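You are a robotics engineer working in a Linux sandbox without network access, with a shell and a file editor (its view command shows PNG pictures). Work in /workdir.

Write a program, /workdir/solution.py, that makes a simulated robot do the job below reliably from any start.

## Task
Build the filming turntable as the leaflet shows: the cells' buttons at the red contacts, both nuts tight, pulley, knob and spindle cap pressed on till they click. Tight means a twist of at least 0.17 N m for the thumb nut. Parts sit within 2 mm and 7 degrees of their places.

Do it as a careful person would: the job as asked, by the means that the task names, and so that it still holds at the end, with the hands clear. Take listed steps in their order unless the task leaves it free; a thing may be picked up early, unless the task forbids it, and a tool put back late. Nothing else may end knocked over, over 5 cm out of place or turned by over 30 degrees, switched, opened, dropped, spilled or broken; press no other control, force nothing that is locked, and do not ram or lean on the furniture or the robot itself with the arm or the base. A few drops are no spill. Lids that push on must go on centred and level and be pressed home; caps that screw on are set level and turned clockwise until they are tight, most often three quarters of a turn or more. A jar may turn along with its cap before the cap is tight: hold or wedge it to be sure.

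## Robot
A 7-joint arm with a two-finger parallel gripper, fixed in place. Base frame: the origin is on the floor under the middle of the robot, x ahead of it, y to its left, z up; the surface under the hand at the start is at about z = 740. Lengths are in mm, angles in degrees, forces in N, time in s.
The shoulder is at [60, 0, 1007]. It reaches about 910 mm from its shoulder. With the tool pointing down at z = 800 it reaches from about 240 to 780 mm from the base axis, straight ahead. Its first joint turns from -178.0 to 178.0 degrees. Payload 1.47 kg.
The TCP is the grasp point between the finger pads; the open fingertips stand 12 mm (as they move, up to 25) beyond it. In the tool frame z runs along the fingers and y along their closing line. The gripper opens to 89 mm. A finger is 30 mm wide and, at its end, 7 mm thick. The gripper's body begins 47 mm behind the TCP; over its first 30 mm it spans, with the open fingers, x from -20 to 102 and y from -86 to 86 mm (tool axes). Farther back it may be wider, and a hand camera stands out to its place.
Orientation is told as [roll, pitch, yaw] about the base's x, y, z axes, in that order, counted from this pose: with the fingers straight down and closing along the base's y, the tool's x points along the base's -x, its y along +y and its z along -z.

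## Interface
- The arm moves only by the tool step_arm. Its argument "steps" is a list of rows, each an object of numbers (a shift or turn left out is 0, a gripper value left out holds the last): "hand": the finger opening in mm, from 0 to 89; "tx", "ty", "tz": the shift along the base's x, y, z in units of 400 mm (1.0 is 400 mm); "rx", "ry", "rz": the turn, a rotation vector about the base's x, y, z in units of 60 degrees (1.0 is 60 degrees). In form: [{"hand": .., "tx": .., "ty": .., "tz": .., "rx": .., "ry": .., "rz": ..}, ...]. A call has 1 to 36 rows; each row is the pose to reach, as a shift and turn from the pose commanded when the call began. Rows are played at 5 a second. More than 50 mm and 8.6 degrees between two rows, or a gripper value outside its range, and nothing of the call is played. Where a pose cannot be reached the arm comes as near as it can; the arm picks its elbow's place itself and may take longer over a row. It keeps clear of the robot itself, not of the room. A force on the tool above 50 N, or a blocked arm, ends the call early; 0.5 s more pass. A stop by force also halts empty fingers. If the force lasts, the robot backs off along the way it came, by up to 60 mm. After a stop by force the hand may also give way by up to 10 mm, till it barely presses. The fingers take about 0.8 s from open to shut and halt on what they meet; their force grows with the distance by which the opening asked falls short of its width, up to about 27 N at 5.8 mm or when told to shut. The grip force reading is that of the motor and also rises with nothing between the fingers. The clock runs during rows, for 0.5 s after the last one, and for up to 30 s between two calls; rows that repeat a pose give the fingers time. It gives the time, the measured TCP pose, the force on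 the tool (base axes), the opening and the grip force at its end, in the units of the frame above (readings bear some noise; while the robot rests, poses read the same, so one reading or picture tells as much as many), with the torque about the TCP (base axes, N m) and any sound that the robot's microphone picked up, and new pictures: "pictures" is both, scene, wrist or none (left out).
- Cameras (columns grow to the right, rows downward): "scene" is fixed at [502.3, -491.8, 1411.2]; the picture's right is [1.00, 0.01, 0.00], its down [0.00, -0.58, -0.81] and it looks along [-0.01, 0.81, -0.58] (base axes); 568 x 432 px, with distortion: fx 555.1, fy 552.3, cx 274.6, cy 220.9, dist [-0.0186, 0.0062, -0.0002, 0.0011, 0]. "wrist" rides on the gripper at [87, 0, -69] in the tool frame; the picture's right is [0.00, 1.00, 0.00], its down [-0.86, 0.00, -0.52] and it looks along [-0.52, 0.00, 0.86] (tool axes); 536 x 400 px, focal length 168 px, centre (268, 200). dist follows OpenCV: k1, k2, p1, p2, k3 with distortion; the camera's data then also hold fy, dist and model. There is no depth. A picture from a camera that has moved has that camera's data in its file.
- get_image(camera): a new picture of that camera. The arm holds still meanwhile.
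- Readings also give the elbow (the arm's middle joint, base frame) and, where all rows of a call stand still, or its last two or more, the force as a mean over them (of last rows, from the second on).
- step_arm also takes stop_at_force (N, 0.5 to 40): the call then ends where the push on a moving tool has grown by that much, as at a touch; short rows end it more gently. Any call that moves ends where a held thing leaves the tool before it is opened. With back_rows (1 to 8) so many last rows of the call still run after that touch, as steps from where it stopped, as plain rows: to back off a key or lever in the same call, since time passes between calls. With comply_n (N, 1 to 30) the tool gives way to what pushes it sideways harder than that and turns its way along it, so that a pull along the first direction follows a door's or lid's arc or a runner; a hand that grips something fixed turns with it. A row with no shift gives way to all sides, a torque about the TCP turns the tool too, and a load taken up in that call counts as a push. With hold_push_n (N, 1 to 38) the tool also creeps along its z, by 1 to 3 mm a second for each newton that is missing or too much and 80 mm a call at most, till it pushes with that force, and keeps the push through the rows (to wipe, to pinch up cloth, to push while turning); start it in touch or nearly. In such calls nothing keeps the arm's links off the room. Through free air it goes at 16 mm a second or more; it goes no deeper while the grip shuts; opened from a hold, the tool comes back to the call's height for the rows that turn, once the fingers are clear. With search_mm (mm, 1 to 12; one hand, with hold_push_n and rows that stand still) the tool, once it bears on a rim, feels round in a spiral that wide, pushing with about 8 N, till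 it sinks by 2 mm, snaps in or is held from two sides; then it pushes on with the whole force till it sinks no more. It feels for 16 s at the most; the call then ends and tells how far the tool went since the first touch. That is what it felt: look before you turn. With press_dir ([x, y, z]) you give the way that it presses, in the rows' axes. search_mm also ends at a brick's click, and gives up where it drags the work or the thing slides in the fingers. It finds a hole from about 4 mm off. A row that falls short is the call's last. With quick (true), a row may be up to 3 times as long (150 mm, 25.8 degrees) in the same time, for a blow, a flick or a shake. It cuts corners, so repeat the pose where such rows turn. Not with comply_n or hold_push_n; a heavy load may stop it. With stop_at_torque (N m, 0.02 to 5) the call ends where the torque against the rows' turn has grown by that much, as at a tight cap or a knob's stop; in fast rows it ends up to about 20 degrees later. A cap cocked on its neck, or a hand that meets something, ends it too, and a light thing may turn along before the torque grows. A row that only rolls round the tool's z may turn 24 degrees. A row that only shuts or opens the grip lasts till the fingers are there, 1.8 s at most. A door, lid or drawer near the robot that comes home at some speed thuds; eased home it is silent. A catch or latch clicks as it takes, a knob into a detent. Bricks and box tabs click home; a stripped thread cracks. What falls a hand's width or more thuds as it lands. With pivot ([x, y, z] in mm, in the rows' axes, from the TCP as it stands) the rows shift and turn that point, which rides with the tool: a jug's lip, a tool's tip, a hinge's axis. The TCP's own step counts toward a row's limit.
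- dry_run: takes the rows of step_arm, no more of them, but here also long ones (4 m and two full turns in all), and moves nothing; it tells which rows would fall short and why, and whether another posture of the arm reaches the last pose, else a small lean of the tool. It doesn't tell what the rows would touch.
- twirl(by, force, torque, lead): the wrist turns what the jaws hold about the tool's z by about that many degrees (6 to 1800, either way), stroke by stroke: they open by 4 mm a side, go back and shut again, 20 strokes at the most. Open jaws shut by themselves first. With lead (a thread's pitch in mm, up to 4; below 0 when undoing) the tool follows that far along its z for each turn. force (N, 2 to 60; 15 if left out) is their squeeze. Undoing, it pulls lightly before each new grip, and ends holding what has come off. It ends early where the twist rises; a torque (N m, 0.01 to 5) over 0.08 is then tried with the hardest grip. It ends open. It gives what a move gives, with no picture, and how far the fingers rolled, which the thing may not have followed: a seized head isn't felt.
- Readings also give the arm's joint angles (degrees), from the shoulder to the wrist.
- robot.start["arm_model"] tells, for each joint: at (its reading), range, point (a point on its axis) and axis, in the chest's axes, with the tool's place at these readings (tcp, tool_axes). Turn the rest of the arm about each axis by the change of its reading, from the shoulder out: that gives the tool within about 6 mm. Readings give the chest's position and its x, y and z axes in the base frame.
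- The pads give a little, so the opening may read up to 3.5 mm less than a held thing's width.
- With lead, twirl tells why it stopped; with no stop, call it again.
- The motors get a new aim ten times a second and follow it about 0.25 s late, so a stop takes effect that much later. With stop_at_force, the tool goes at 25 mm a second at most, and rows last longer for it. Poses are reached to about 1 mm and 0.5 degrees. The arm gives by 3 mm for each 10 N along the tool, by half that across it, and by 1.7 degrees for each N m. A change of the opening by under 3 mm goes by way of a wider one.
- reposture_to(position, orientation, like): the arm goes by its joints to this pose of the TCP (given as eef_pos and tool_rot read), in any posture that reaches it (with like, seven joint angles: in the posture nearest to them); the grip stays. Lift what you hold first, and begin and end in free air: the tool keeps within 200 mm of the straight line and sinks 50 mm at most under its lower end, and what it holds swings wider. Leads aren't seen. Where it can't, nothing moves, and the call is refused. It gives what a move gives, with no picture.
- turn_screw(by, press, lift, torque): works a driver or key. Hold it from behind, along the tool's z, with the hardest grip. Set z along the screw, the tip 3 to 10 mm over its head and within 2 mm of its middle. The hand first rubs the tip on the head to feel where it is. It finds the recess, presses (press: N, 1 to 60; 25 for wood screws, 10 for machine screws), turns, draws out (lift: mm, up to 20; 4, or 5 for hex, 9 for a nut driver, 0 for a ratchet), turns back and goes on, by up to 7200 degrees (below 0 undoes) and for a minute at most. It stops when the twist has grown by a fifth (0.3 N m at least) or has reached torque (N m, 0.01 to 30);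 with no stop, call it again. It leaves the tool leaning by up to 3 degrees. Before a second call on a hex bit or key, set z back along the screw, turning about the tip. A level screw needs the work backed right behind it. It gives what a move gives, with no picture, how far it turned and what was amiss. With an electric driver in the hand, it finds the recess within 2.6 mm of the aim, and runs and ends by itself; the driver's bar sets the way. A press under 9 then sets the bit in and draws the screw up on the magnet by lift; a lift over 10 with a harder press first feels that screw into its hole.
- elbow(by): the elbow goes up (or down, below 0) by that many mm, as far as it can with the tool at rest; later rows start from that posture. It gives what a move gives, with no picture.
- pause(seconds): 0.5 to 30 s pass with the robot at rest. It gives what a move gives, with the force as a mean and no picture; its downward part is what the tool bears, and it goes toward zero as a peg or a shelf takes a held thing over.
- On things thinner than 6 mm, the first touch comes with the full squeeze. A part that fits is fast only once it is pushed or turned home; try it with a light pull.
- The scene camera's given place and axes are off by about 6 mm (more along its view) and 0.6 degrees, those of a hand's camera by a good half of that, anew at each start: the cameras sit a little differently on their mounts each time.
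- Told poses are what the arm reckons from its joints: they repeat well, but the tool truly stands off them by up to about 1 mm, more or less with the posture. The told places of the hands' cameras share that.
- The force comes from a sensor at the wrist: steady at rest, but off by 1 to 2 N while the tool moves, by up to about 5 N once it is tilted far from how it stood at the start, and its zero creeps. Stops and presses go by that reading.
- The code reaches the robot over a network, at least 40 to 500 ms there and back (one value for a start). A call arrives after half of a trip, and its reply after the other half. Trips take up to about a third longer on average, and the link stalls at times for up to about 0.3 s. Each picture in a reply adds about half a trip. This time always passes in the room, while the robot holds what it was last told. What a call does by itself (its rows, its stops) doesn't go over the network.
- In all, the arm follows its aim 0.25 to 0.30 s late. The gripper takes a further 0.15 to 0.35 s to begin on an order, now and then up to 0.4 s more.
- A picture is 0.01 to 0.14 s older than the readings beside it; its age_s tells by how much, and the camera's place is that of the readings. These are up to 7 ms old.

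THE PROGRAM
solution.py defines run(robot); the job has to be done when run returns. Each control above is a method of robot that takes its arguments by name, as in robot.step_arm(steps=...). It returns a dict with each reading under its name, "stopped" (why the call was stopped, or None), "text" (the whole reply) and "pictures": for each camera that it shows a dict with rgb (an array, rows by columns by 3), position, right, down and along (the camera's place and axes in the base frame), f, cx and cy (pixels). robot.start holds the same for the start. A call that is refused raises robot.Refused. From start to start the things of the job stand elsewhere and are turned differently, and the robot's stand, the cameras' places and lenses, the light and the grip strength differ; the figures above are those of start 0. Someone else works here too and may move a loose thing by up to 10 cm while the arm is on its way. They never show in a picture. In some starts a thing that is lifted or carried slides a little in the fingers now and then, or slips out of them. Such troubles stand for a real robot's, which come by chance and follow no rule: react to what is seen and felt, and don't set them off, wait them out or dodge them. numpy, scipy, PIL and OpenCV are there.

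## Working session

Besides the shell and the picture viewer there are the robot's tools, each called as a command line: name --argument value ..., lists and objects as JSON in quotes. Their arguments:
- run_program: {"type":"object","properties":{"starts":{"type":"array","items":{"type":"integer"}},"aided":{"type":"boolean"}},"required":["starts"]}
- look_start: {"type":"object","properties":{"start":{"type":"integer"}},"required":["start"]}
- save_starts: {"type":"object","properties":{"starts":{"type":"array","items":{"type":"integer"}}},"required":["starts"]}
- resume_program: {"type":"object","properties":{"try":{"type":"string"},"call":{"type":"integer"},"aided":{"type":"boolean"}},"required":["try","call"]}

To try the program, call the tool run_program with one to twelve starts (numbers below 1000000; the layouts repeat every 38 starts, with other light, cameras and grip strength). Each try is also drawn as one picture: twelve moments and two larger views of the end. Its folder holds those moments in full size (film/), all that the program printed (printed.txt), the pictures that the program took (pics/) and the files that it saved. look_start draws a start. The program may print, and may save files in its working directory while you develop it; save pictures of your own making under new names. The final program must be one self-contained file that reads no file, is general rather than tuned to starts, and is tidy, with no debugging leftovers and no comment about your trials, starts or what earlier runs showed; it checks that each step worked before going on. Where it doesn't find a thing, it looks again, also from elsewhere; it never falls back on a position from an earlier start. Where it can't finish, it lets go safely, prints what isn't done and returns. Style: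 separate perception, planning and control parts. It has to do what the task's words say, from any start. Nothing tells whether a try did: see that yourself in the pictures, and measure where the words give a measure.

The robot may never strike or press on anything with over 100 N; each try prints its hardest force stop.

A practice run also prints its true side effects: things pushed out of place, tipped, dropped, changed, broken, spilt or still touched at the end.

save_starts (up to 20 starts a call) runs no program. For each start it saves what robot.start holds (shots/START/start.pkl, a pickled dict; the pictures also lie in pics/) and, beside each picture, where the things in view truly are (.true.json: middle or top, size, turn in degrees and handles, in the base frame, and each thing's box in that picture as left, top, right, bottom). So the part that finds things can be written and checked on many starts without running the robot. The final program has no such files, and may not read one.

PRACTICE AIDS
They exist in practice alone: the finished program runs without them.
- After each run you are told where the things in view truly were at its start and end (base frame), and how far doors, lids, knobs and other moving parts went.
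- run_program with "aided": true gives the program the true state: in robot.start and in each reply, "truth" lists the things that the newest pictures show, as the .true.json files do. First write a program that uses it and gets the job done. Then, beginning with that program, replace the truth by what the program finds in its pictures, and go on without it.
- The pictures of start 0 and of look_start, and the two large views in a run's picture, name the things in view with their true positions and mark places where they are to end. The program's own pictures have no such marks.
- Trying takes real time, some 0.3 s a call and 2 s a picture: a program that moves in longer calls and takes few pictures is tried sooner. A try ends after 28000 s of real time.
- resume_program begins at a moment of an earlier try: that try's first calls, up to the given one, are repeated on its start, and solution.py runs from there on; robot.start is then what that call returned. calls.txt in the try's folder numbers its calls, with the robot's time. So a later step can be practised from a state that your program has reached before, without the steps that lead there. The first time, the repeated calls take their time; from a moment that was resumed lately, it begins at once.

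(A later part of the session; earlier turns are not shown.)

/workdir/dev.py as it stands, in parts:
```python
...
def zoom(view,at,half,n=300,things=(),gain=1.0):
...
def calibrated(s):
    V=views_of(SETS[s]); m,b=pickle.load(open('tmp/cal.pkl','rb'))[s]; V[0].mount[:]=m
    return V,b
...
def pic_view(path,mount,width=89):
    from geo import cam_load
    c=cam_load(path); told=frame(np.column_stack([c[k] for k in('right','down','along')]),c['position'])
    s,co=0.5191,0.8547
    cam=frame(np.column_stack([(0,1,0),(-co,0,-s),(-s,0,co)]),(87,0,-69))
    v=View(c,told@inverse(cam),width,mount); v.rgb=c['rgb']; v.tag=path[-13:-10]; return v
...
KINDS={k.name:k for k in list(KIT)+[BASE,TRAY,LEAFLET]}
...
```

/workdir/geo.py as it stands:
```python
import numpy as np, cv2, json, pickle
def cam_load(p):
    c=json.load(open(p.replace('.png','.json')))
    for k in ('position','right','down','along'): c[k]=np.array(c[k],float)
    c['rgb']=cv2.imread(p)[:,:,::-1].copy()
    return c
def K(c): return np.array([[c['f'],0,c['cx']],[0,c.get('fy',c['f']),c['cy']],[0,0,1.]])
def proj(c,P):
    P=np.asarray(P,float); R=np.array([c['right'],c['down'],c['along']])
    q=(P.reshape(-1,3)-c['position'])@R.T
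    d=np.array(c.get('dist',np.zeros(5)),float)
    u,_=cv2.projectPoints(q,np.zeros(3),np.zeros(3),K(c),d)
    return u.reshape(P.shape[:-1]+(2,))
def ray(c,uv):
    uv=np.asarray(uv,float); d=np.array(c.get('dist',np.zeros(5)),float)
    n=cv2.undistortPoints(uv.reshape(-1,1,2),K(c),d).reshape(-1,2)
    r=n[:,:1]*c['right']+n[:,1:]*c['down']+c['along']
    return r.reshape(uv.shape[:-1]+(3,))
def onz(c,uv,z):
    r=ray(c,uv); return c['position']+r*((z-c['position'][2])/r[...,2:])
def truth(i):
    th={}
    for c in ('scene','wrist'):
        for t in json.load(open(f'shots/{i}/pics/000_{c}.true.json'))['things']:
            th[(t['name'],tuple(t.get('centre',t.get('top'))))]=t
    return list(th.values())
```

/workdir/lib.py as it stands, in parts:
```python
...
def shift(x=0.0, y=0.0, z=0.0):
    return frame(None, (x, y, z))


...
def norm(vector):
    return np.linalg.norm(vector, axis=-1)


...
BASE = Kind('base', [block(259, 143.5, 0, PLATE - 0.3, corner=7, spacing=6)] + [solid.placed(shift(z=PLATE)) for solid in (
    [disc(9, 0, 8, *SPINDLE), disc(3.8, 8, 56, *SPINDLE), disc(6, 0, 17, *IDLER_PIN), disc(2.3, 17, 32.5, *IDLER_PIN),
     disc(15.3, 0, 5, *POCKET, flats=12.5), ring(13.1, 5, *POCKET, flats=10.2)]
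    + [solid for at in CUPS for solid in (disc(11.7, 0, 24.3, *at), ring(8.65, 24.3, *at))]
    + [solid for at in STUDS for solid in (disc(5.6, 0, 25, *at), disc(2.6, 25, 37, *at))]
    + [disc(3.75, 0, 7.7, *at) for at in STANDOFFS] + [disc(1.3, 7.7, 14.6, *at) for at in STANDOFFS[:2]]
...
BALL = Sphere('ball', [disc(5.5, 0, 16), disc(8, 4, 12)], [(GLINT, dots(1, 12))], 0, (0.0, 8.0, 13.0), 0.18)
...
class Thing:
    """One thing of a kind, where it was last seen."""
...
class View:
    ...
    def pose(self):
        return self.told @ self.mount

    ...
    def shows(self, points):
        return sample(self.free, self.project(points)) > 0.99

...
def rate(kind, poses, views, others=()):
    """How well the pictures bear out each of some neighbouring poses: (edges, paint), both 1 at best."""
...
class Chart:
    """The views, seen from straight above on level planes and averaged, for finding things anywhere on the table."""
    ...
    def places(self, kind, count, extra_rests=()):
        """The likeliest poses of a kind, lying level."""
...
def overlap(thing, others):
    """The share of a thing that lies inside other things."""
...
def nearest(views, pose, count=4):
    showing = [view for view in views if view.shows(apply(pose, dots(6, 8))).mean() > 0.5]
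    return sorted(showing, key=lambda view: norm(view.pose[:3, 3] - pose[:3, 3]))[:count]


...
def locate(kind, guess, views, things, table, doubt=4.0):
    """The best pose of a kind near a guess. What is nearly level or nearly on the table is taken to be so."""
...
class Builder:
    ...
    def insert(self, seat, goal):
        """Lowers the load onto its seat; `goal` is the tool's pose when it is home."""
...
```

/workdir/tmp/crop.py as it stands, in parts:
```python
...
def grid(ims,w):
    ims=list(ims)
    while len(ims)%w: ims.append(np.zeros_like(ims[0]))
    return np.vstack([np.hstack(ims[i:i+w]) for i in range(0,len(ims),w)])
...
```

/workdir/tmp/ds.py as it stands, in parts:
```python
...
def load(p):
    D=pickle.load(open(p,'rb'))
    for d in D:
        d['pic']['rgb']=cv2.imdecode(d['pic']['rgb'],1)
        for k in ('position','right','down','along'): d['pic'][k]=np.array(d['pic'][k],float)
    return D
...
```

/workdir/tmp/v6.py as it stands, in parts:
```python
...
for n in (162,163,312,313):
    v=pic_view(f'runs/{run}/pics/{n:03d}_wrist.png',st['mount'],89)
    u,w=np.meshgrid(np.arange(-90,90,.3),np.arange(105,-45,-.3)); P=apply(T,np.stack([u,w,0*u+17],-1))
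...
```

```bash
cd /workdir && grep -v "^     " runs/015_start6/log.txt | cut -c1-220
```

```text
table 740.9 base [378.24 448.62 740.9 ] -45.44 0.65 mount [ 0.17 -0.05 11.89] [np.float64(0.65), np.float64(0.65), np.float64(0.71), np.float64(0.59), np.float64(0.59)]
  fixtures [('leaflet', array([468.33, 504.43, 740.9 ]), np.float64(0.8)), ('tray', array([548.78, 236.06, 740.9 ]), np.float64(0.53))]
  found platter 0 [(array([224.03, 605.26, 740.9 ]), np.float64(0.82), 0)]
  found riser 0 [(array([ 77.76, 636.51, 740.9 ]), np.float64(0.73), 0)]
  found drive wheel 0 [(array([ 61.28, 441.71, 740.9 ]), np.float64(0.89), 0)]
  found cover 0 [(array([596.96, 284.15, 757.9 ]), np.float64(0.91), 0)]
  found cell 0 [(array([491.5 , 237.88, 748.9 ]), np.float64(0.7), 0), (array([550.49, 178.81, 748.9 ]), np.float64(0.68), 0)]
  found control board 0 [(array([503.74, 307.17, 748.9 ]), np.float64(0.66), 0)]
  found idler wheel 0 [(array([127.63, 519.58, 740.9 ]), np.float64(0.85), 0)]
  found knob 0 [(array([296.45, 272.3 , 740.9 ]), np.float64(0.86), 0)]
  found thumb nut 0 [(array([413.74, 126.63, 740.9 ]), np.float64(0.72), 0), (array([265.82, 229.02, 740.9 ]), np.float64(0.55), 0)]
  found thrust bearing 0 [(array([255.33, 405.17, 740.9 ]), np.float64(0.76), 0)]
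  found spindle cap 0 [(array([129.55, 408.34, 740.9 ]), np.float64(0.77), 0)]
  found pulley 0 [(array([388.23, 290.35, 740.9 ]), np.float64(0.77), 0)]
  found motor 0 [(array([573.5 ,  32.78, 740.9 ]), np.float64(0.4), 0)]
  found ball 1 [(array([125.26, 379.29, 740.9 ]), np.float64(0.43), 0), (array([395.01, 227.04, 740.9 ]), np.float64(0.32), 0), (array([664.83, 286.04, 740.9 ]), np.float64(0.31), 0)]
== cell 67.8
  seen cell [490.43 237.48 748.9 ] [-1.07 -0.4   0.  ] 0.78 0
  seen cell [550.66 179.24 748.9 ] [0.17 0.43 0.  ] 0.77 0
  found ball 1 []
  plan 1.77 [491.59  28.89 779.95   0.     0.   -73.05] [591.35  46.73 785.95   0.     0.   -92.17] [ 0.    0.   31.05]
  last look [0.74 0.9 ]
  gripped [-0.31 -0.62  0.15] width 18.0 18
  in hand [0. 0. 0.] [-0. -0. -0.] 0.7
  base [-0.03  0.01 -0.08] -0.05 [np.float64(0.7), np.float64(0.62), np.float64(0.22)]
  depth [0.51 0.15 5.6 ] []
  depth [0.23 0.15 0.  ] ['snap']
  base [ 0.2  -0.37 -0.07] 0.01 [np.float64(0.57), np.float64(0.71)]
  examined [ 0.24 -0.1  -0.49] 2.0 score 0.82 nominal 0.79
== cell 139.1
  seen cell [549.87 177.88 748.9 ] [-0.79 -1.36  0.  ] 0.78 0
  found ball 1 []
  plan 2.72 [521.16  19.96 779.95  -0.     0.   -63.95] [561.86  46.8  785.95   0.     0.   -92.29] [ 0.    0.   31.04]
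  last look [0.74 0.95]
  gripped [ 0.    0.09 -0.14] width 18.0 18
  in hand [-0.   0.   0.5] [ 0. -0.  0.] 0.7
  base [-0.03  0.   -0.1 ] -0.02 [np.float64(0.56), np.float64(0.67), np.float64(0.09)]
  depth [-0.51  0.53  5.6 ] []
  depth [-0.51 -0.04 -0.1 ] ['snap']
  base [-0.01  0.2  -0.04] 0.05 [np.float64(0.58), np.float64(0.71)]
  examined [-0.04  0.41 -0.05] -0.5 score 0.82 nominal 0.83
== cover 179.7
  seen cover [597.01 284.54 757.9 ] [0.06 0.39 0.  ] 0.91 0
  seen control board [503.53 306.85 748.9 ] [-0.21 -0.33  0.  ] 0.53 0
  found ball 1 []
  plan 0.8 [607.74  27.92 778.91  -0.     0.   -72.72] [576.62  46.76 796.91   0.     0.    87.79] [ 0.    0.   21.01]
  last look [0.95 0.99]
  gripped [ 0.4  -0.15  0.09] width 54.0 54
  in hand [ 0.  0. -1.] [-0.  0. -0.] 0.9
  base [ 0.17 -0.1   0.07] -0.01 [np.float64(0.63), np.float64(0.74), np.float64(0.45)]
  depth [-0.56  0.34  0.8 ] []
  base [-0.47  0.14 -0.21] 0.05 [np.float64(0.53), np.float64(0.61)]
  examined [0.82 0.25 0.34] 0.0 score 0.92 nominal 0.91
== thumb nut 225.4
  seen thumb nut [413.58 127.03 740.9 ] [-0.16  0.4   0.  ] 0.6 0
  found ball 1 []
  plan 0.67 [375.7   19.76 768.96   0.     0.    -4.76] [579.85  51.14 807.96   0.    -0.   128.45] [ 0.    0.   28.06]
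  last look [0.87 0.98]
  gripped [-0.82  0.18 -0.26] width 24.5 25
  in hand [ 1.   -0.    0.93] [0. 8. 0.] 0.58
  base [ 0.27 -0.13  0.05] -0.05 [np.float64(0.52), np.float64(0.61), np.float64(0.78)]
  depth [0.06 0.68 9.22] []
  depth [-1.08  0.67  6.42] []
  stroke 90.0 90 0.03
  stroke 180.0 90 -0.01
  stroke 270.0 90 0.01
  stroke 360.0 90 0.02
  stroke 450.0 90 0.0
  stroke 540.0 90 0.04
  stroke 630.0 90 0.03
  stroke 720.0 90 -0.01
  stroke 810.0 90 0.03
  stroke 900.0 90 0.05
  stroke 990.0 90 0.03
  stroke 1080.0 90 0.02
  stroke 1170.0 90 0.04
  stroke 1260.0 90 0.0
  stroke 1350.0 90 0.03
  stroke 1440.0 90 0.03
  stroke 1530.0 90 0.04
  stroke 1620.0 90 0.04
  stroke 1710.0 90 0.02
  stroke 1800.0 90 0.04
  stroke 1890.0 90 0.05
  stroke 1980.0 90 0.02
  stroke 2070.0 90 -0.01
  stroke 2160.0 90 -0.02
  stroke 2172.9 12.9 0.01
  tighten 18.4 -0.09 stopped in row 14: the torque grew by the amount asked; the commanded pose is now the measured one
  base [-0.21  0.35 -0.14] 0.04 [np.float64(0.59), np.float64(0.71)]
  examined [ 0.22 -0.34  0.42] 0.0 score 0.43 nominal 0.4
== thumb nut 471.9
  seen thumb nut [265.81 229.23 740.9 ] [-0.01  0.2   0.  ] 0.75 0
  found ball 1 []
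  plan 0.68 [308.06  48.08 768.96   0.     0.    -3.08] [576.65  42.43 807.96  -0.     0.   -42.85] [ 0.    0.   28.06]
  last look [0.88 0.98]
  gripped [-0.18 -0.44  0.14] width 24.5 25
  in hand [ 0. -0.  0.] [-0. -0.  0.] 0.58
  base [ 0.01 -0.03 -0.14] -0.01 [np.float64(0.63), np.float64(0.71), np.float64(0.21)]
  depth [ 0.1  -0.29  6.3 ] []
  stroke 90.0 90 0.03
  stroke 180.0 90 0.04
  stroke 270.0 90 0.02
  stroke 360.0 90 0.03
  stroke 450.0 90 0.03
  stroke 540.0 90 0.03
  stroke 630.0 90 0.04
  stroke 720.0 90 0.03
  stroke 810.0 90 0.03
  stroke 900.0 90 0.01
  stroke 990.0 90 0.04
  stroke 1080.0 90 0.04
  stroke 1170.0 90 0.03
  stroke 1260.0 90 0.03
  stroke 1350.0 90 -0.01
  stroke 1440.0 90 0.02
  stroke 1530.0 90 0.04
  stroke 1620.0 90 0.01
  stroke 1710.0 90 0.01
  stroke 1800.0 90 0.02
  stroke 1890.0 90 -0.01
  stroke 1980.0 90 0.04
  stroke 2070.0 90 0.01
  stroke 2160.0 90 0.05
  stroke 2167.1 7.1 -0.01
  tighten 17.2 -0.07 stopped in row 13: the torque grew by the amount asked; the commanded pose is now the measured one
  base [-0.07 -0.22 -0.19] -0.04 [np.float64(0.31), np.float64(0.62)]
  examined [ 0.53 -0.4  -0.69] 0.0 score 0.75 nominal 0.75
== thrust bearing 707.8
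  seen thrust bearing [255.25 405.27 740.9 ] [-0.08  0.1   0.  ] 0.87 0
  found ball 1 []
  plan 1.17 [449.85  64.28 768.48  -0.     0.    -4.28] [561.56  59.99 786.48  -0.     0.    -0.47] [ 0.    0.   27.58]
  last look [0.79 0.97]
  gripped [-0.5   0.27  0.22] width 28.0 28
  in hand [ 0. -0. -0.] [-0.  0.  0.] 0.61
  base [ 0.22 -0.13 -0.03] -0.06 [np.float64(0.29), np.float64(0.6), np.float64(0.66)]
  depth [-0.5   0.48 -0.3 ] []
  base [0.07 0.48 0.27] -0.0 [np.float64(0.7), np.float64(0.7)]
  examined [ 0.43 -0.1  -0.01] 0.0 score 0.83 nominal 0.82
== control board 743.0
  seen control board [503.45 307.46 748.9 ] [-0.07  0.61  0.  ] 0.7 0
  found ball 1 []
  plan 2.5 [539.61  34.73 780.95  -0.    -0.    36.06] [503.87  46.44 790.95   0.     0.   -91.98] [ 0.    0.   32.05]
  last look [0.73 0.97]
  gripped [-0.04  0.02  0.15] width 17.2 17
  in hand [ 0.   -0.01  1.  ] [-0. -0.  0.] 0.74
  base [-0.06 -0.06  0.24] -0.03 [np.float64(0.74), np.float64(0.7), np.float64(0.08)]
  depth [-0.47  0.08 -1.  ] []
  base [-0.3  -0.12 -0.45] 0.18 [np.float64(0.48), np.float64(0.66)]
  examined [ 0.51  0.17 -0.9 ] 0.2 score 0.82 nominal 0.82
== motor 781.4
  seen motor [572.15  32.66 740.9 ] [-1.35 -0.12  0.  ] 0.46 0
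  found ball 1 []
  plan 4.26 [515.07   2.67 773.06   0.     0.   -77.46] [549.8   54.61 783.56  -0.    -0.    80.  ] [-9.    0.   32.16]
  last look [0.51 0.86]
  gripped [ 0.87 -0.22  0.06] width 24.8 24.8
  in hand [-0. -0. -2.] [0. 0. 0.] 0.45
  base [ 0.41 -0.46  0.08] -0.21 [np.float64(0.47), np.float64(0.67), np.float64(0.74)]
  depth [-0.61  0.37  7.57] []
  depth [-0.18 -0.61  2.87] []
  depth [ 1.74 -1.37  3.17] []
  depth [-2.72 -1.06  0.37] []
  base [ 0.04  0.28 -0.05] 0.16 [np.float64(0.56), np.float64(0.71)]
  examined [ 3.85 -0.14  2.7 ] -4.9 score 0.53 nominal 0.15
== knob 872.4
  seen knob [296.05 272.32 740.9 ] [-0.4   0.02  0.  ] 0.94 0
  found ball 1 []
  plan 1.03 [360.39  49.08 769.46   0.     0.    -4.08] [503.82  46.39 800.46   0.     0.    -1.83] [ 0.    0.   28.56]
  last look [0.85 0.97]
  gripped [-0.8  -0.18  0.14] width 21.5 22
  in hand [ 1.11 -0.   -0.58] [0. 8. 0.] 0.6
  base [-0.06 -0.04 -0.1 ] -0.03 [np.float64(0.57), np.float64(0.69), np.float64(0.43)]
  depth [-0.43  0.46  0.41] []
  depth [-0.51  2.51  1.91] ['snap']
  resync 2.17
  base [-0.64  0.07 -0.46] -0.05 [np.float64(0.59), np.float64(0.6)]
  examined [ 0.17  0.48 -0.85] -0.0 score 0.89 nominal 0.87
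== pulley 908.4
  seen pulley [387.83 290.59 740.9 ] [-0.41  0.24  0.  ] 0.64 0
  seen ball [394.74 227.17 740.9 ] [-0.27  0.13  0.  ] 0.6 0
  found ball 1 []
  plan 3.17 [447.06  41.62 768.57   0.     0.     3.38] [549.52  54.62 795.57   0.     0.    79.87] [-9.    0.   27.67]
  last look [0.69 0.98]
  gripped [ 0.38 -0.23  0.03] width 11.5 12
  in hand [-0.01  0.   -1.  ] [-0. -0. -0.] 0.82
  base [ 0.67 -0.34  0.07] -0.16 [np.float64(0.59), np.float64(0.61), np.float64(0.74)]
  depth [-0.01  0.68 10.9 ] []
  depth [-6.92 -1.1  -0.1 ] []
  depth [-5.69  2.73 -1.1 ] []
  depth [-4.48  1.54  0.4 ] []
!! trouble the pulley does not go home
  resync 6.95
  in hand [-0.   -0.01 -0.5 ] [0. 0. 0.] 0.72
  seen pulley [287.43 371.69 740.9 ] [0.38 0.65 0.  ] 0.79 0
  found ball 1 []
  plan 3.18 [444.73  58.46 768.57   0.     0.    -3.94] [549.63  54.54 795.57   0.     0.    79.78] [-9.   -0.   27.67]
  last look [0.76 0.98]
  gripped [-0.59 -0.46  0.05] width 12.0 12
  in hand [-0.  0. -1.] [-0. -0. -0.] 0.77
  base [-0.17  0.18 -0.12] 0.02 [np.float64(0.58), np.float64(0.62), np.float64(0.72)]
  depth [0.2  0.81 1.28] ['snap']
  base [ 0.16  0.16 -0.12] 0.17 [np.float64(0.58), np.float64(0.67)]
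  examined [0.33 0.25 0.08] -0.0 score 0.42 nominal 0.41
== drive wheel 1021.8
  seen drive wheel [ 61.11 441.51 740.9 ] [-0.17 -0.21  0.  ] 0.94 0
  seen spindle cap [128.79 409.55 740.9 ] [-0.75  1.21  0.  ] 0.76 0
  found ball 1 []
  plan 0.72 [441.51  89.86 774.91   0.     0.     0.14] [561.74  59.96 801.91   0.     0.    -0.44] [ 0.    0.   34.01]
  last look [0.85 0.99]
  gripped [-0.01 -1.08  0.39] width 23.2 24
  in hand [0. 0. 0.] [-0. -0.  0.] 0.8
  base [ 0.06  0.01 -0.14] -0.14 [np.float64(0.55), np.float64(0.68), np.float64(0.56)]
  depth [-0.15  0.16  0.1 ] []
  base [0.13 0.03 0.01] 0.08 [np.float64(0.71), np.float64(0.71)]
  examined [ 0.51  0.21 -0.06] -0.0 score 0.88 nominal 0.89
== idler wheel 1057.4
  seen idler wheel [127.24 519.31 740.9 ] [-0.39 -0.28  0.  ] 0.89 0
  found ball 1 []
  plan 2.85 [514.72  82.49 766.8    0.     0.     7.51] [550.44  54.78 793.8    0.     0.    79.68] [ 9.  -0.  25.9]
  last look [0.87 0.86]
  gripped [-0.49 -1.06 -0.48] width 27.5 28
  in hand [ 0. -0.  1.] [ 0.  0. -0.] 0.67
  base [ 0.04 -0.07 -0.09] -0.02 [np.float64(0.76), np.float64(0.72), np.float64(0.72)]
  depth [ 0.54  0.63 -0.93] []
  base [-0.4   0.16 -0.18] 0.1 [np.float64(0.66), np.float64(0.71)]
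  examined [ 0.27  0.39 -0.48] 0.0 score 0.73 nominal 0.74
== ball 1093.8
  seen ball [394.62 226.79 740.9 ] [-0.13 -0.38  0.  ] 0.5 0
  found ball 1 []
  plan 0.25 [404.23  34.13 770.07   0.     0.    -4.13] [610.2   62.53 802.07   0.     0.   -17.98] [ 0.    0.   29.17]
  last look [0.51 0.03]
  gripped [-0.85 -0.12  0.03] width 16.0 16
  in hand [ 3.9  -0.    1.03] [ 0. 28.  0.] 0.3
  base [ 0.17 -0.04 -0.07] -0.02 [np.float64(0.64), np.float64(0.71), np.float64(0.5)]
  depth [-0.33 -0.07 12.38] []
  depth [-0.31 -2.19  4.08] []
  base [0.08 0.32 0.14] -0.11 [np.float64(0.67), np.float64(0.7)]
  examined [ 0.33 -0.44  0.6 ] -0.0 score 0.51 nominal 0.43
== ball 1133.7
  seen spindle cap [128.98 408.9  740.9 ] [ 0.19 -0.64  0.  ] 0.77 0
  seen ball [125.17 379.25 740.9 ] [-0.1  -0.04  0.  ] 0.46 0
  found ball 1 []
  plan 0.22 [384.81  80.25 770.07   0.     0.    -5.25] [591.22  55.32 802.07  -0.     0.   -10.9 ] [ 0.    0.   29.17]
  last look [0.66 0.64]
  gripped [-0.21  0.06  0.23] width 16.0 16
  in hand [-0. -0. -1.] [0. 0. 0.] 0.36
  base [ 0.1  -0.14 -0.07] 0.0 [np.float64(0.67), np.float64(0.73), np.float64(0.56)]
  depth [0.24 0.54 3.4 ] []
  base [ 0.05 -0.31 -0.15] 0.07 [np.float64(0.56), np.float64(0.72)]
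  examined [0.37 0.52 0.36] 0.0 score 0.33 nominal 0.43
== ball 1167.1
  seen ball [664.98 286.05 740.9 ] [0.14 0.01 0.  ] 0.26 0
  found ball 1 []
  plan 0.67 [672.96  25.42 770.07   0.     0.    19.58] [540.82  65.01 802.07   0.     0.    -5.51] [-4.   -0.   29.17]
  last look [0.31 0.98]
  gripped [-0.04 -0.01  0.03] width 16.0 16
  in hand [ 0. -0. -1.] [-0.  0.  0.] 0.63
  base [ 0.06  0.07 -0.21] 0.02 [np.float64(0.52), np.float64(0.67), np.float64(0.63)]
  depth [ 0.05 -0.3   4.09] []
  base [-0.56  0.34  0.03] 0.03 [np.float64(0.69), np.float64(0.65)]
  examined [-0.06  0.07  0.02] 0.0 score 0.61 nominal 0.61
== ball 1204.1
  fixtures [('leaflet', array([468.33, 504.43, 740.9 ]), np.float64(0.8)), ('tray', array([548.78, 236.06, 740.9 ]), np.float64(0.53))]
  found ball 1 []
  found ball 0 [(array([-88.06, 488.33, 748.19]), np.float64(0.14), 0)]
  seen ball [-88.9  486.77 756.6 ] [-0.84 -1.56  8.41] -0.24 0
  found ball 1 []
  not there [-88.06 488.33 748.19]
  found ball 1 []
  found ball 1 []
  found ball 1 []
  fixtures [('leaflet', array([468.33, 504.43, 740.9 ]), np.float64(0.8)), ('tray', array([548.78, 236.06, 740.9 ]), np.float64(0.53))]
  found ball 1 []
  found ball 0 [(array([ 55.82, 267.64, 747.48]), np.float64(0.23), 0)]
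  seen ball [ 58.06 273.83 745.6 ] [ 2.24  6.19 -1.88] -0.24 0
  found ball 1 []
  not there [ 55.82 267.64 747.48]
  resync 4.2
  found ball 1 []
  found ball 0 [(array([128.32, 277.34, 758.5 ]), np.float64(0.08), 0)]
  seen ball [125.14 277.09 755.42] [-3.17 -0.25 -3.09] -0.18 0
  found ball 1 []
  not there [128.32 277.34 758.5 ]
  found ball 1 []
  found ball 0 [(array([-39.17, 294.27, 740.9 ]), np.float64(0.11), 0)]
!! trouble the arm fell short of a pose
!! trouble the arm fell short of a pose
!! trouble the arm fell short of a pose
!! trouble the arm fell short of a pose
!! trouble the arm fell short of a pose
!! trouble the arm fell short of a pose
!! trouble the arm fell short of a pose
```

View /workdir/runs/015_start6/film.png

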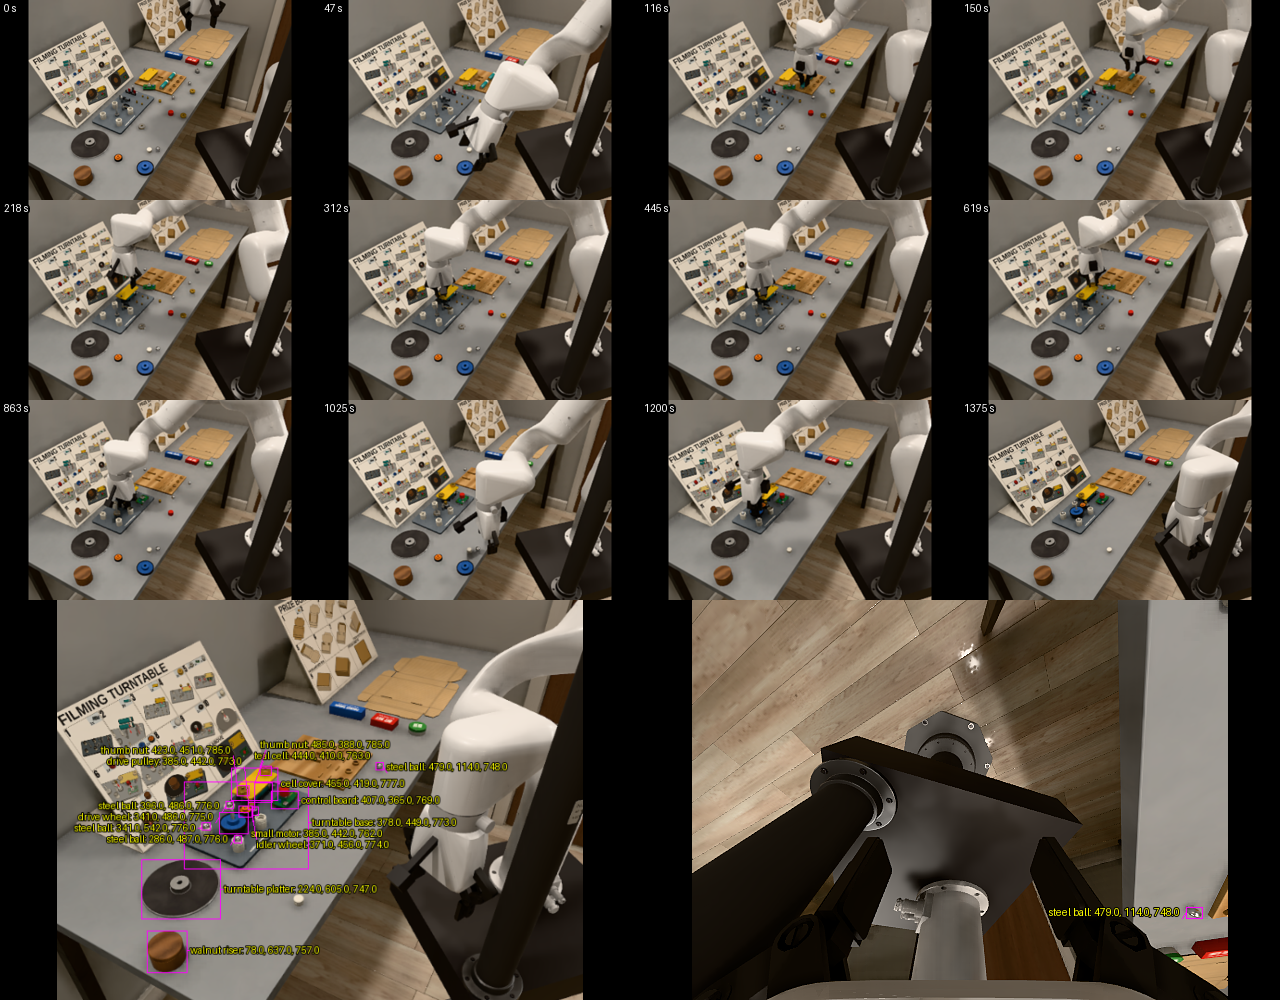

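```bash
cd /workdir; cat dev.py tmp/v1.py; ls runs/015_start6/pics | wc -l; ls runs/015_start6/pics | head -50; tail -5 runs/015_start6/calls.txt | cut -c1-200
```

```text
from lib import *
import pickle,time,cv2
from tmp.ds import load,SETS
from tmp.crop import grid
np.set_printoptions(precision=2,suppress=True,linewidth=160)
def views_of(path):
    D=load(path); mount=np.eye(4); V=[]
    for d in D:
        v=View(d['pic'],d['pose'],d['width'],mount); v.rgb=d['pic']['rgb']; v.tag=d['tag']; V.append(v)
    return V
def zoom(view,at,half,n=300,things=(),gain=1.0):
    eye=view.pose[:3,3]; at=np.array(at,float); z=at-eye; d=norm(z); z=z/d
    up=-view.pose[:3,1]; x=unit(np.cross(z,up)); y=np.cross(z,x)
    g=(np.arange(n)+.5)/n*2*half-half; u,v=np.meshgrid(g,g)
    m=view.project(at+u[...,None]*x+v[...,None]*y).astype(np.float32)
    im=cv2.remap(np.ascontiguousarray(view.rgb[:,:,::-1]),m,None,cv2.INTER_LANCZOS4)
    if gain!=1: im=cv2.convertScaleAbs(im,alpha=gain)
    for t in things:
        P=apply(t.pose,view.outline(t.kind,t.pose)[0]); q=P-eye; q=q*(d/(q@z))[:,None]
        for a,b in zip((q@x+half)/2/half*n-.5,(q@y+half)/2/half*n-.5): cv2.circle(im,(int(a*16),int(b*16)),12,(255,0,255),-1,cv2.LINE_AA,4)
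    return im
def mvals(m): return np.concatenate([m[:3,3],turn_between(np.eye(4),m)])
NAMES={'small motor':MOTOR,'idler wheel':IDLER,'thrust bearing':BEARING,'drive wheel':DRIVE,'steel ball':BALL,'cell cover':COVER,'control board':BOARD,'turntable platter':PLATTER,'walnut riser':RISER,'drive pulley':PULLEY,'teal cell':CELL,'turntable base':BASE}
def calibrated(s):
    V=views_of(SETS[s]); m,b=pickle.load(open('tmp/cal.pkl','rb'))[s]; V[0].mount[:]=m
    return V,b
def close6():
    V=views_of('runs/009_start6/data.pkl'); b=calibrate(upright(378,449,740,-46),V[:5]); return V,b
import glob,json
def pic_view(path,mount,width=89):
    from geo import cam_load
    c=cam_load(path); told=frame(np.column_stack([c[k] for k in('right','down','along')]),c['position'])
    s,co=0.5191,0.8547
    cam=frame(np.column_stack([(0,1,0),(-co,0,-s),(-s,0,co)]),(87,0,-69))
    v=View(c,told@inverse(cam),width,mount); v.rgb=c['rgb']; v.tag=path[-13:-10]; return v
def close24():
    m=nudge(np.eye(4),[0.3,2.7,4.0,0,0.17,-0.3]); return {int(p[-13:-10]):pic_view(p,m) for p in sorted(glob.glob('runs/005_start24/pics/*wrist.png'))}
KINDS={k.name:k for k in list(KIT)+[BASE,TRAY,LEAFLET]}
def inv(s): return [Thing(KINDS[n],p,sc) for n,p,sc in pickle.load(open(f'tmp/inv{s}.pkl','rb'))]
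import sys; sys.path.insert(0,'.')
from dev import *
run=sys.argv[1]; st=pickle.load(open(sorted(glob.glob(f'runs/{run}/state*.pkl'))[-1],'rb'))
at=eval(sys.argv[2]); half=float(sys.argv[3]); ims=[]
for n in sys.argv[4:]:
    v=pic_view(f'runs/{run}/pics/{int(n):03d}_wrist.png',st['mount'],20)
    im=zoom(v,apply(st['base'],np.array(at)+[0,0,10]),half,420); cv2.putText(im,n,(5,18),0,.6,(0,255,255),2); ims.append(im)
cv2.imwrite('tmp/o.png',grid(ims,3))
334
000_scene.json
000_scene.png
000_wrist.json
000_wrist.png
003_wrist.json
003_wrist.png
005_wrist.json
005_wrist.png
007_wrist.json
007_wrist.png
008_wrist.json
008_wrist.png
010_wrist.json
010_wrist.png
011_wrist.json
011_wrist.png
017_wrist.json
017_wrist.png
019_wrist.json
019_wrist.png
020_wrist.json
020_wrist.png
021_wrist.json
021_wrist.png
023_wrist.json
023_wrist.png
024_wrist.json
024_wrist.png
025_wrist.json
025_wrist.png
027_wrist.json
027_wrist.png
028_wrist.json
028_wrist.png
029_wrist.json
029_wrist.png
031_wrist.json
031_wrist.png
033_wrist.json
033_wrist.png
034_wrist.json
034_wrist.png
041_wrist.json
041_wrist.png
049_wrist.json
049_wrist.png
050_wrist.json
050_wrist.png
053_wrist.json
053_wrist.png
433 1367.8 s step_arm
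434 1370.2 s step_arm
435 1371.9 s step_arm
436 1372.9 s step_arm
437 1375.4 s step_arm
```

```bash
cd /workdir && ls -l --time-style=full-iso runs/015_start6/ | head -40; cat > tmp/v4.py <<'E'
import sys; sys.path.insert(0,'.')
from dev import *
# usage: RUN "(x,y,z)" half [picnums]  (world frame) -> all pics that show it, nearest first
run=sys.argv[1]; st=pickle.load(open(sorted(glob.glob(f'runs/{run}/state*.pkl'))[-1],'rb'))
at=np.array(eval(sys.argv[2]),float); half=float(sys.argv[3]); ims=[]
nums=[int(a) for a in sys.argv[4:]] or [int(p[-13:-10]) for p in sorted(glob.glob(f'runs/{run}/pics/*_wrist.png'))]
V=[pic_view(f'runs/{run}/pics/{n:03d}_wrist.png',st['mount']) for n in nums]
if not sys.argv[4:]: V=sorted([v for v in V if v.shows(at[None])[0]],key=lambda v:norm(v.pose[:3,3]-at))[:12]
for v in V:
    im=zoom(v,at,half,280); cv2.putText(im,v.tag+' %d'%norm(v.pose[:3,3]-at),(5,18),0,.6,(0,255,255),2); ims.append(im)
cv2.imwrite('tmp/o.png',grid(ims,4))
E
export OMP_NUM_THREADS=1 OPENBLAS_NUM_THREADS=1; python tmp/v4.py 015_start6 "(479,114,748)" 40
```

```text
total 1936
-rw-r--r-- 1 agent agent    9159 1970-01-01 00:00:00.000000000 +0000 calls.txt
drwxr-xr-x 2 agent agent    4096 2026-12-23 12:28:29.936305129 +0000 film
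-rw-r--r-- 1 agent agent 1457818 1970-01-01 00:00:00.000000000 +0000 film.png
-rw-r--r-- 1 agent agent   52825 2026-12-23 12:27:56.108793707 +0000 log.txt
drwxr-xr-x 2 agent agent   16384 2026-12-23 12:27:54.627981605 +0000 pics
-rw-r--r-- 1 agent agent     371 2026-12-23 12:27:56.108793707 +0000 printed.txt
-rw-r--r-- 1 agent agent   81763 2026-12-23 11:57:00.569446656 +0000 solution.py
-rw-r--r-- 1 agent agent   21478 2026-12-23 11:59:06.812079685 +0000 state00.pkl
-rw-r--r-- 1 agent agent   21298 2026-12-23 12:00:12.883601045 +0000 state01.pkl
-rw-r--r-- 1 agent agent   21113 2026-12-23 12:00:56.396826478 +0000 state02.pkl
-rw-r--r-- 1 agent agent   20926 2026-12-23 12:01:43.303016180 +0000 state03.pkl
-rw-r--r-- 1 agent agent   20745 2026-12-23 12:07:26.275934637 +0000 state04.pkl
-rw-r--r-- 1 agent agent   20554 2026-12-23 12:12:38.212347870 +0000 state05.pkl
-rw-r--r-- 1 agent agent   20358 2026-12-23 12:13:30.861882361 +0000 state06.pkl
-rw-r--r-- 1 agent agent   20163 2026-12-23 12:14:22.709135399 +0000 state07.pkl
-rw-r--r-- 1 agent agent   19976 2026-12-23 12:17:19.688335229 +0000 state08.pkl
-rw-r--r-- 1 agent agent   19790 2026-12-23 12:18:12.235033444 +0000 state09.pkl
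-rw-r--r-- 1 agent agent   19602 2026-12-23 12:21:36.770178615 +0000 state10.pkl
-rw-r--r-- 1 agent agent   19409 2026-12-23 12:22:22.865055942 +0000 state11.pkl
-rw-r--r-- 1 agent agent   19216 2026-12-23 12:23:07.505691406 +0000 state12.pkl
-rw-r--r-- 1 agent agent   19035 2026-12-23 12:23:51.518837630 +0000 state13.pkl
-rw-r--r-- 1 agent agent   18854 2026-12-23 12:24:25.519688665 +0000 state14.pkl
-rw-r--r-- 1 agent agent   18668 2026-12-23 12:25:01.272314500 +0000 state15.pkl
```

View /workdir/tmp/o.png

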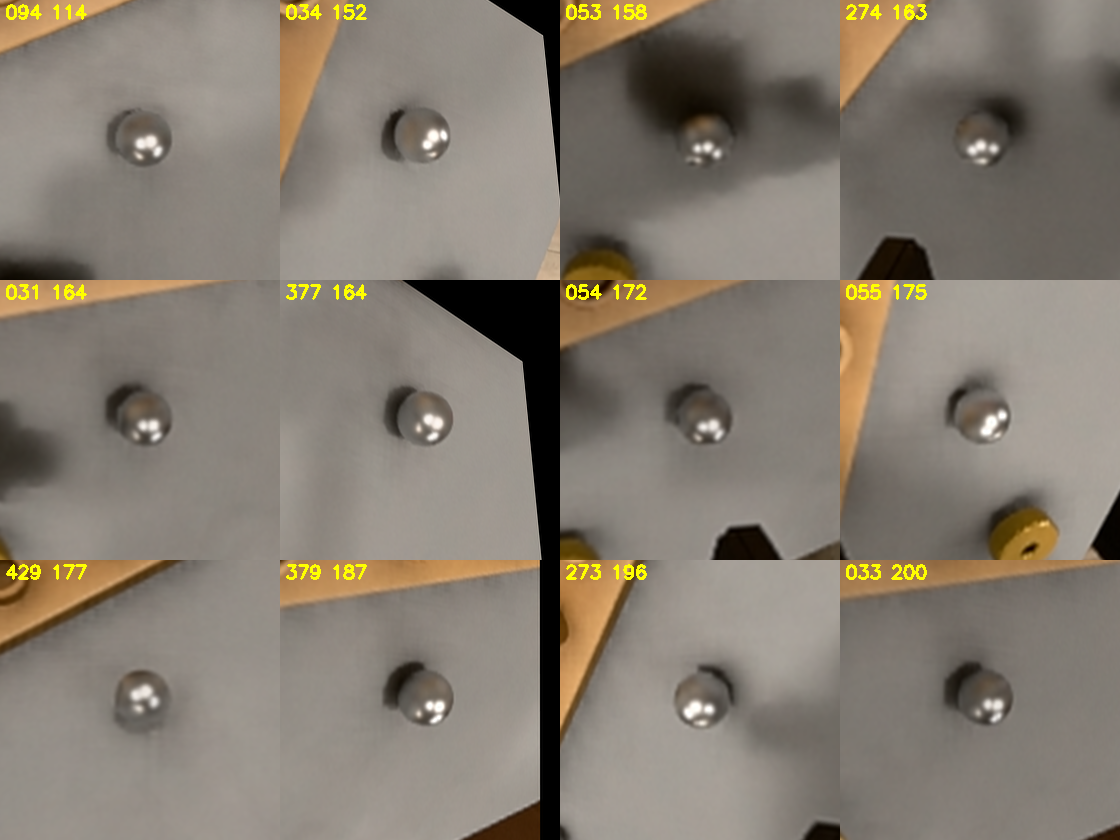

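```bash
cd /workdir && cat > tmp/u1.py <<'E'
import sys; sys.path.insert(0,'.')
from dev import *
run='015_start6'; st=pickle.load(open(f'runs/{run}/state00.pkl','rb'))
V=[pic_view(f'runs/{run}/pics/{n:03d}_wrist.png',st['mount']) for n in (19,20,21,23,24,25,27,28,29,31)]
things=[Thing(BASE,st['base'])]+[Thing(KINDS[k],p,s) for k,p,s in st['fixtures']+st['loose'] if k!='ball']
ch=Chart(V,st['table'],st['base'][:3,3],600)
for p in ch.places(BALL,29):
    print(p[:3,3], round(overlap(Thing(BALL,p),things),2))
g=shift(479,114,st['table'])
for v in nearest(V,g): print(v.tag,rate(BALL,g[None],[v]))
t=locate(BALL,g,nearest(V,g),things,st['table']); print(t.position,t.score)
E
export OMP_NUM_THREADS=1 OPENBLAS_NUM_THREADS=1; python tmp/u1.py; cat tmp/ds.py; ls tmp/*.pkl | tr '\n' ' '; ls runs
```

```text
[127.74 409.62 740.9 ] 0.9
[ 58.74 270.12 753.9 ] 0.0
[ 54.24 262.62 740.9 ] 0.0
[664.74 285.12 740.9 ] 0.0
[126.24 274.62 753.9 ] 0.0
[123.24 264.12 740.9 ] 0.0
[124.74 379.62 740.9 ] 0.0
[-149.76  598.62  748.9 ] 0.0
[-160.26  598.62  740.9 ] 0.0
[-49.26 799.62 753.9 ] 0.0
[199.74 165.12 753.9 ] 0.0
[ 25.74 274.62 753.9 ] 0.0
[-59.76 810.12 740.9 ] 0.0
[ 18.24 265.62 740.9 ] 0.0
[390.24 444.12 740.9 ] 1.0
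[511.74 285.12 740.9 ] 0.8
[394.74 226.62 740.9 ] 0.0
[379.74 439.62 740.9 ] 1.0
[138.24 270.12 748.9 ] 0.0
[289.74  70.62 740.9 ] 0.0
[223.74 619.62 740.9 ] 0.71
[-23.76 733.62 740.9 ] 0.0
[238.74 156.12 748.9 ] 0.0
[-13.26 727.62 753.9 ] 0.0
[318.24  85.62 753.9 ] 0.0
[306.24 160.62 748.9 ] 0.0
[229.74 613.62 753.9 ] 0.0
[214.74 594.12 748.9 ] 0.22
[423.24 456.12 748.9 ] 0.41
031 (array([0.5]), array([0.17]))
023 (array([0.54]), array([0.22]))
021 (array([0.46]), array([0.69]))
020 (array([0.28]), array([0.68]))
[480.05 113.54 740.9 ] 0.19966255391252985
import pickle,cv2,numpy as np,glob
def load(p):
    D=pickle.load(open(p,'rb'))
    for d in D:
        d['pic']['rgb']=cv2.imdecode(d['pic']['rgb'],1)
        for k in ('position','right','down','along'): d['pic'][k]=np.array(d['pic'][k],float)
    return D
SETS={int(p.split('start')[1].split('/')[0]):p for p in sorted(glob.glob('runs/00[78]_start*/data.pkl'))}
tmp/base24.pkl tmp/cal.pkl tmp/cal24.pkl tmp/cal6.pkl tmp/inv0.pkl tmp/inv1.pkl tmp/inv10.pkl tmp/inv11.pkl tmp/inv15.pkl tmp/inv21.pkl tmp/inv22.pkl tmp/inv24.pkl tmp/inv29.pkl tmp/inv30.pkl tmp/inv35.pkl tmp/inv37.pkl tmp/inv6.pkl tmp/inv8.pkl tmp/inv9.pkl tmp/par.pkl 003_start0
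004_start24
005_start24
006_start24
007_start0
007_start1
007_start8
008_start10
008_start11
008_start15
008_start21
008_start22
008_start24
008_start29
008_start30
008_start35
008_start37
008_start6
008_start9
009_start6
010_start6
011_start6
012_start6
013_start6
014_start6
015_start6
```

```bash
cd /workdir && cat > tmp/u2.py <<'E'
import sys; sys.path.insert(0,'.')
from dev import *
from geo import truth
ims=[]; BT={}
for s in SETS:
    V,b=calibrated(s)
    B=[np.array(t['centre']) for t in truth(s) if t['name']=='steel ball']
    print(s,[v.tag for v in V][:20] if s==0 else len(V),[b.round() for b in B])
    for c in B[:3]:
        near=nearest(V,shift(*c-Z*8),3)
        for v in near[:3]:
            im=zoom(v,c,24,104); cv2.putText(im,'%d %d'%(s,norm(v.pose[:3,3]-c)),(2,10),0,.35,(0,255,255),1); ims.append(im)
cv2.imwrite('tmp/o.png',grid(ims,12))
E
export OMP_NUM_THREADS=1 OPENBLAS_NUM_THREADS=1; python tmp/u2.py; python -c "
from geo import *
import json
for t in truth(0): print(t)
" | cut -c1-330 | head -30
```

```text
0 ['high', 'survey', 'survey', 'survey', 'survey', 'survey', 'survey', 'survey', 'survey', 'survey', 'calib', 'calib', 'calib', 'calib', 'calib'] [array([726., 363., 748.]), array([634.,  52., 748.]), array([799., 129., 748.]), array([656.,  90., 748.])]
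1 15 [array([418., -94., 748.]), array([673.,   5., 748.]), array([413.,  74., 748.]), array([705.,  19., 748.])]
8 15 [array([761., 271., 748.]), array([479., 286., 748.]), array([588., 149., 748.]), array([547., 223., 748.])]
10 15 [array([ 457., -123.,  748.]), array([ 432., -158.,  748.]), array([ 619., -567.,  748.]), array([ 421., -589.,  748.])]
11 15 [array([662., 127., 748.]), array([460., 192., 748.]), array([758., 349., 748.]), array([571., 145., 748.])]
15 15 [array([438., 131., 748.]), array([279., 292., 761.]), array([470., 102., 748.]), array([423., 241., 756.])]
21 15 [array([564., 148., 748.]), array([697., 245., 748.]), array([664., 177., 748.]), array([499., 293., 748.])]
22 15 [array([530.,  90., 748.]), array([603., 415., 748.]), array([325., 393., 748.]), array([390., 338., 748.])]
24 15 [array([447., 151., 748.]), array([496.,  24., 748.]), array([378., 119., 748.]), array([684., -26., 748.])]
29 15 [array([309., 433., 748.]), array([721.,  87., 748.]), array([559., 165., 748.]), array([794., 323., 748.])]
30 15 [array([338., 353., 748.]), array([610., 226., 748.]), array([444., 284., 748.]), array([520., 354., 748.])]
35 15 [array([533., 223., 748.]), array([710., 277., 756.]), array([490., 381., 748.]), array([657., 332., 756.])]
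37 15 [array([684.,  56., 748.]), array([531., 199., 761.]), array([637.,  66., 748.]), array([735., 225., 756.])]
6 15 [array([125., 380., 748.]), array([394., 227., 748.]), array([664., 286., 748.]), array([479., 114., 748.])]
9 15 [array([782., 206., 756.]), array([744.,  92., 748.]), array([719., 433., 748.]), array([580., 283., 748.])]
{'name': 'turntable base', 'centre': [541.0, 367.0, 773.0], 'size': [260.0, 144.0, 67.0], 'yaw': -56.0, 'tilt': 0, 'foot_top_z': [740.0, 807.0], 'box': [259, 113, 408, 236]}
{'name': 'small motor', 'centre': [559.0, 100.0, 752.0], 'size': [19.0, 25.0, 25.0], 'yaw': -29.0, 'tilt': 0, 'foot_top_z': [740.0, 765.0], 'box': [193, 187, 208, 201]}
{'name': 'idler wheel', 'centre': [401.0, 309.0, 747.0], 'size': [28.0, 28.0, 14.0], 'yaw': -34.0, 'tilt': 0, 'foot_top_z': [740.0, 754.0], 'box': [302, 96, 321, 116]}
{'name': 'thrust bearing', 'centre': [233.0, 445.0, 744.0], 'size': [28.0, 28.0, 9.0], 'yaw': -123.0, 'tilt': 0, 'foot_top_z': [740.0, 749.0]}
{'name': 'drive wheel', 'centre': [354.0, 466.0, 748.0], 'size': [56.0, 56.0, 17.0], 'yaw': -34.0, 'tilt': 0, 'foot_top_z': [740.0, 757.0], 'box': [402, 41, 450, 92]}
{'name': 'steel ball', 'centre': [726.0, 363.0, 748.0], 'size': [16.0, 16.0, 16.0], 'yaw': 30.0, 'tilt': 0, 'foot_top_z': [740.0, 756.0], 'box': [313, 247, 319, 254]}
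{'name': 'steel ball', 'centre': [634.0, 52.0, 748.0], 'size': [16.0, 16.0, 16.0], 'yaw': -95.0, 'tilt': 0, 'foot_top_z': [740.0, 756.0], 'box': [182, 219, 190, 226]}
{'name': 'steel ball', 'centre': [799.0, 129.0, 748.0], 'size': [16.0, 16.0, 16.0], 'yaw': 152.0, 'tilt': 0, 'foot_top_z': [740.0, 756.0]}
{'name': 'steel ball', 'centre': [656.0, 90.0, 748.0], 'size': [16.0, 16.0, 16.0], 'yaw': 13.0, 'tilt': 0, 'foot_top_z': [740.0, 756.0], 'box': [201, 226, 208, 233]}
{'name': 'cell cover', 'centre': [773.0, 249.0, 759.0], 'size': [106.0, 54.0, 4.0], 'yaw': -45.0, 'tilt': 0, 'foot_top_z': [757.0, 761.0], 'box': [252, 252, 293, 279]}
{'name': 'control board', 'centre': [866.0, 241.0, 755.0], 'size': [58.0, 36.0, 22.0], 'yaw': -25.0, 'tilt': 11, 'foot_top_z': [740.0, 770.0], 'box': [259, 276, 277, 289]}
{'name': 'turntable platter', 'centre': [371.0, 711.0, 747.0], 'size': [140.0, 140.0, 15.0], 'yaw': -131.0, 'tilt': 0, 'foot_top_z': [740.0, 755.0], 'box': [522, 80, 536, 131]}
{'name': 'walnut riser', 'centre': [295.0, 540.0, 757.0], 'size': [54.0, 54.0, 34.0], 'yaw': 164.0, 'tilt': 0, 'foot_top_z': [740.0, 774.0], 'box': [479, 0, 536, 38]}
{'name': 'drive pulley', 'centre': [487.0, 252.0, 746.0], 'size': [12.0, 12.0, 12.0], 'yaw': -96.0, 'tilt': 0, 'foot_top_z': [740.0, 752.0], 'box': [271, 155, 278, 164]}
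{'name': 'teal cell', 'centre': [667.0, 203.0, 757.0], 'size': [65.0, 18.0, 18.0], 'yaw': -45.0, 'tilt': 11, 'foot_top_z': [746.0, 768.0], 'box': [241, 225, 265, 246]}
{'name': 'teal cell', 'centre': [726.0, 143.0, 757.0], 'size': [65.0, 18.0, 18.0], 'yaw': -45.0, 'tilt': 11, 'foot_top_z': [746.0, 768.0], 'box': [220, 244, 241, 263]}
```

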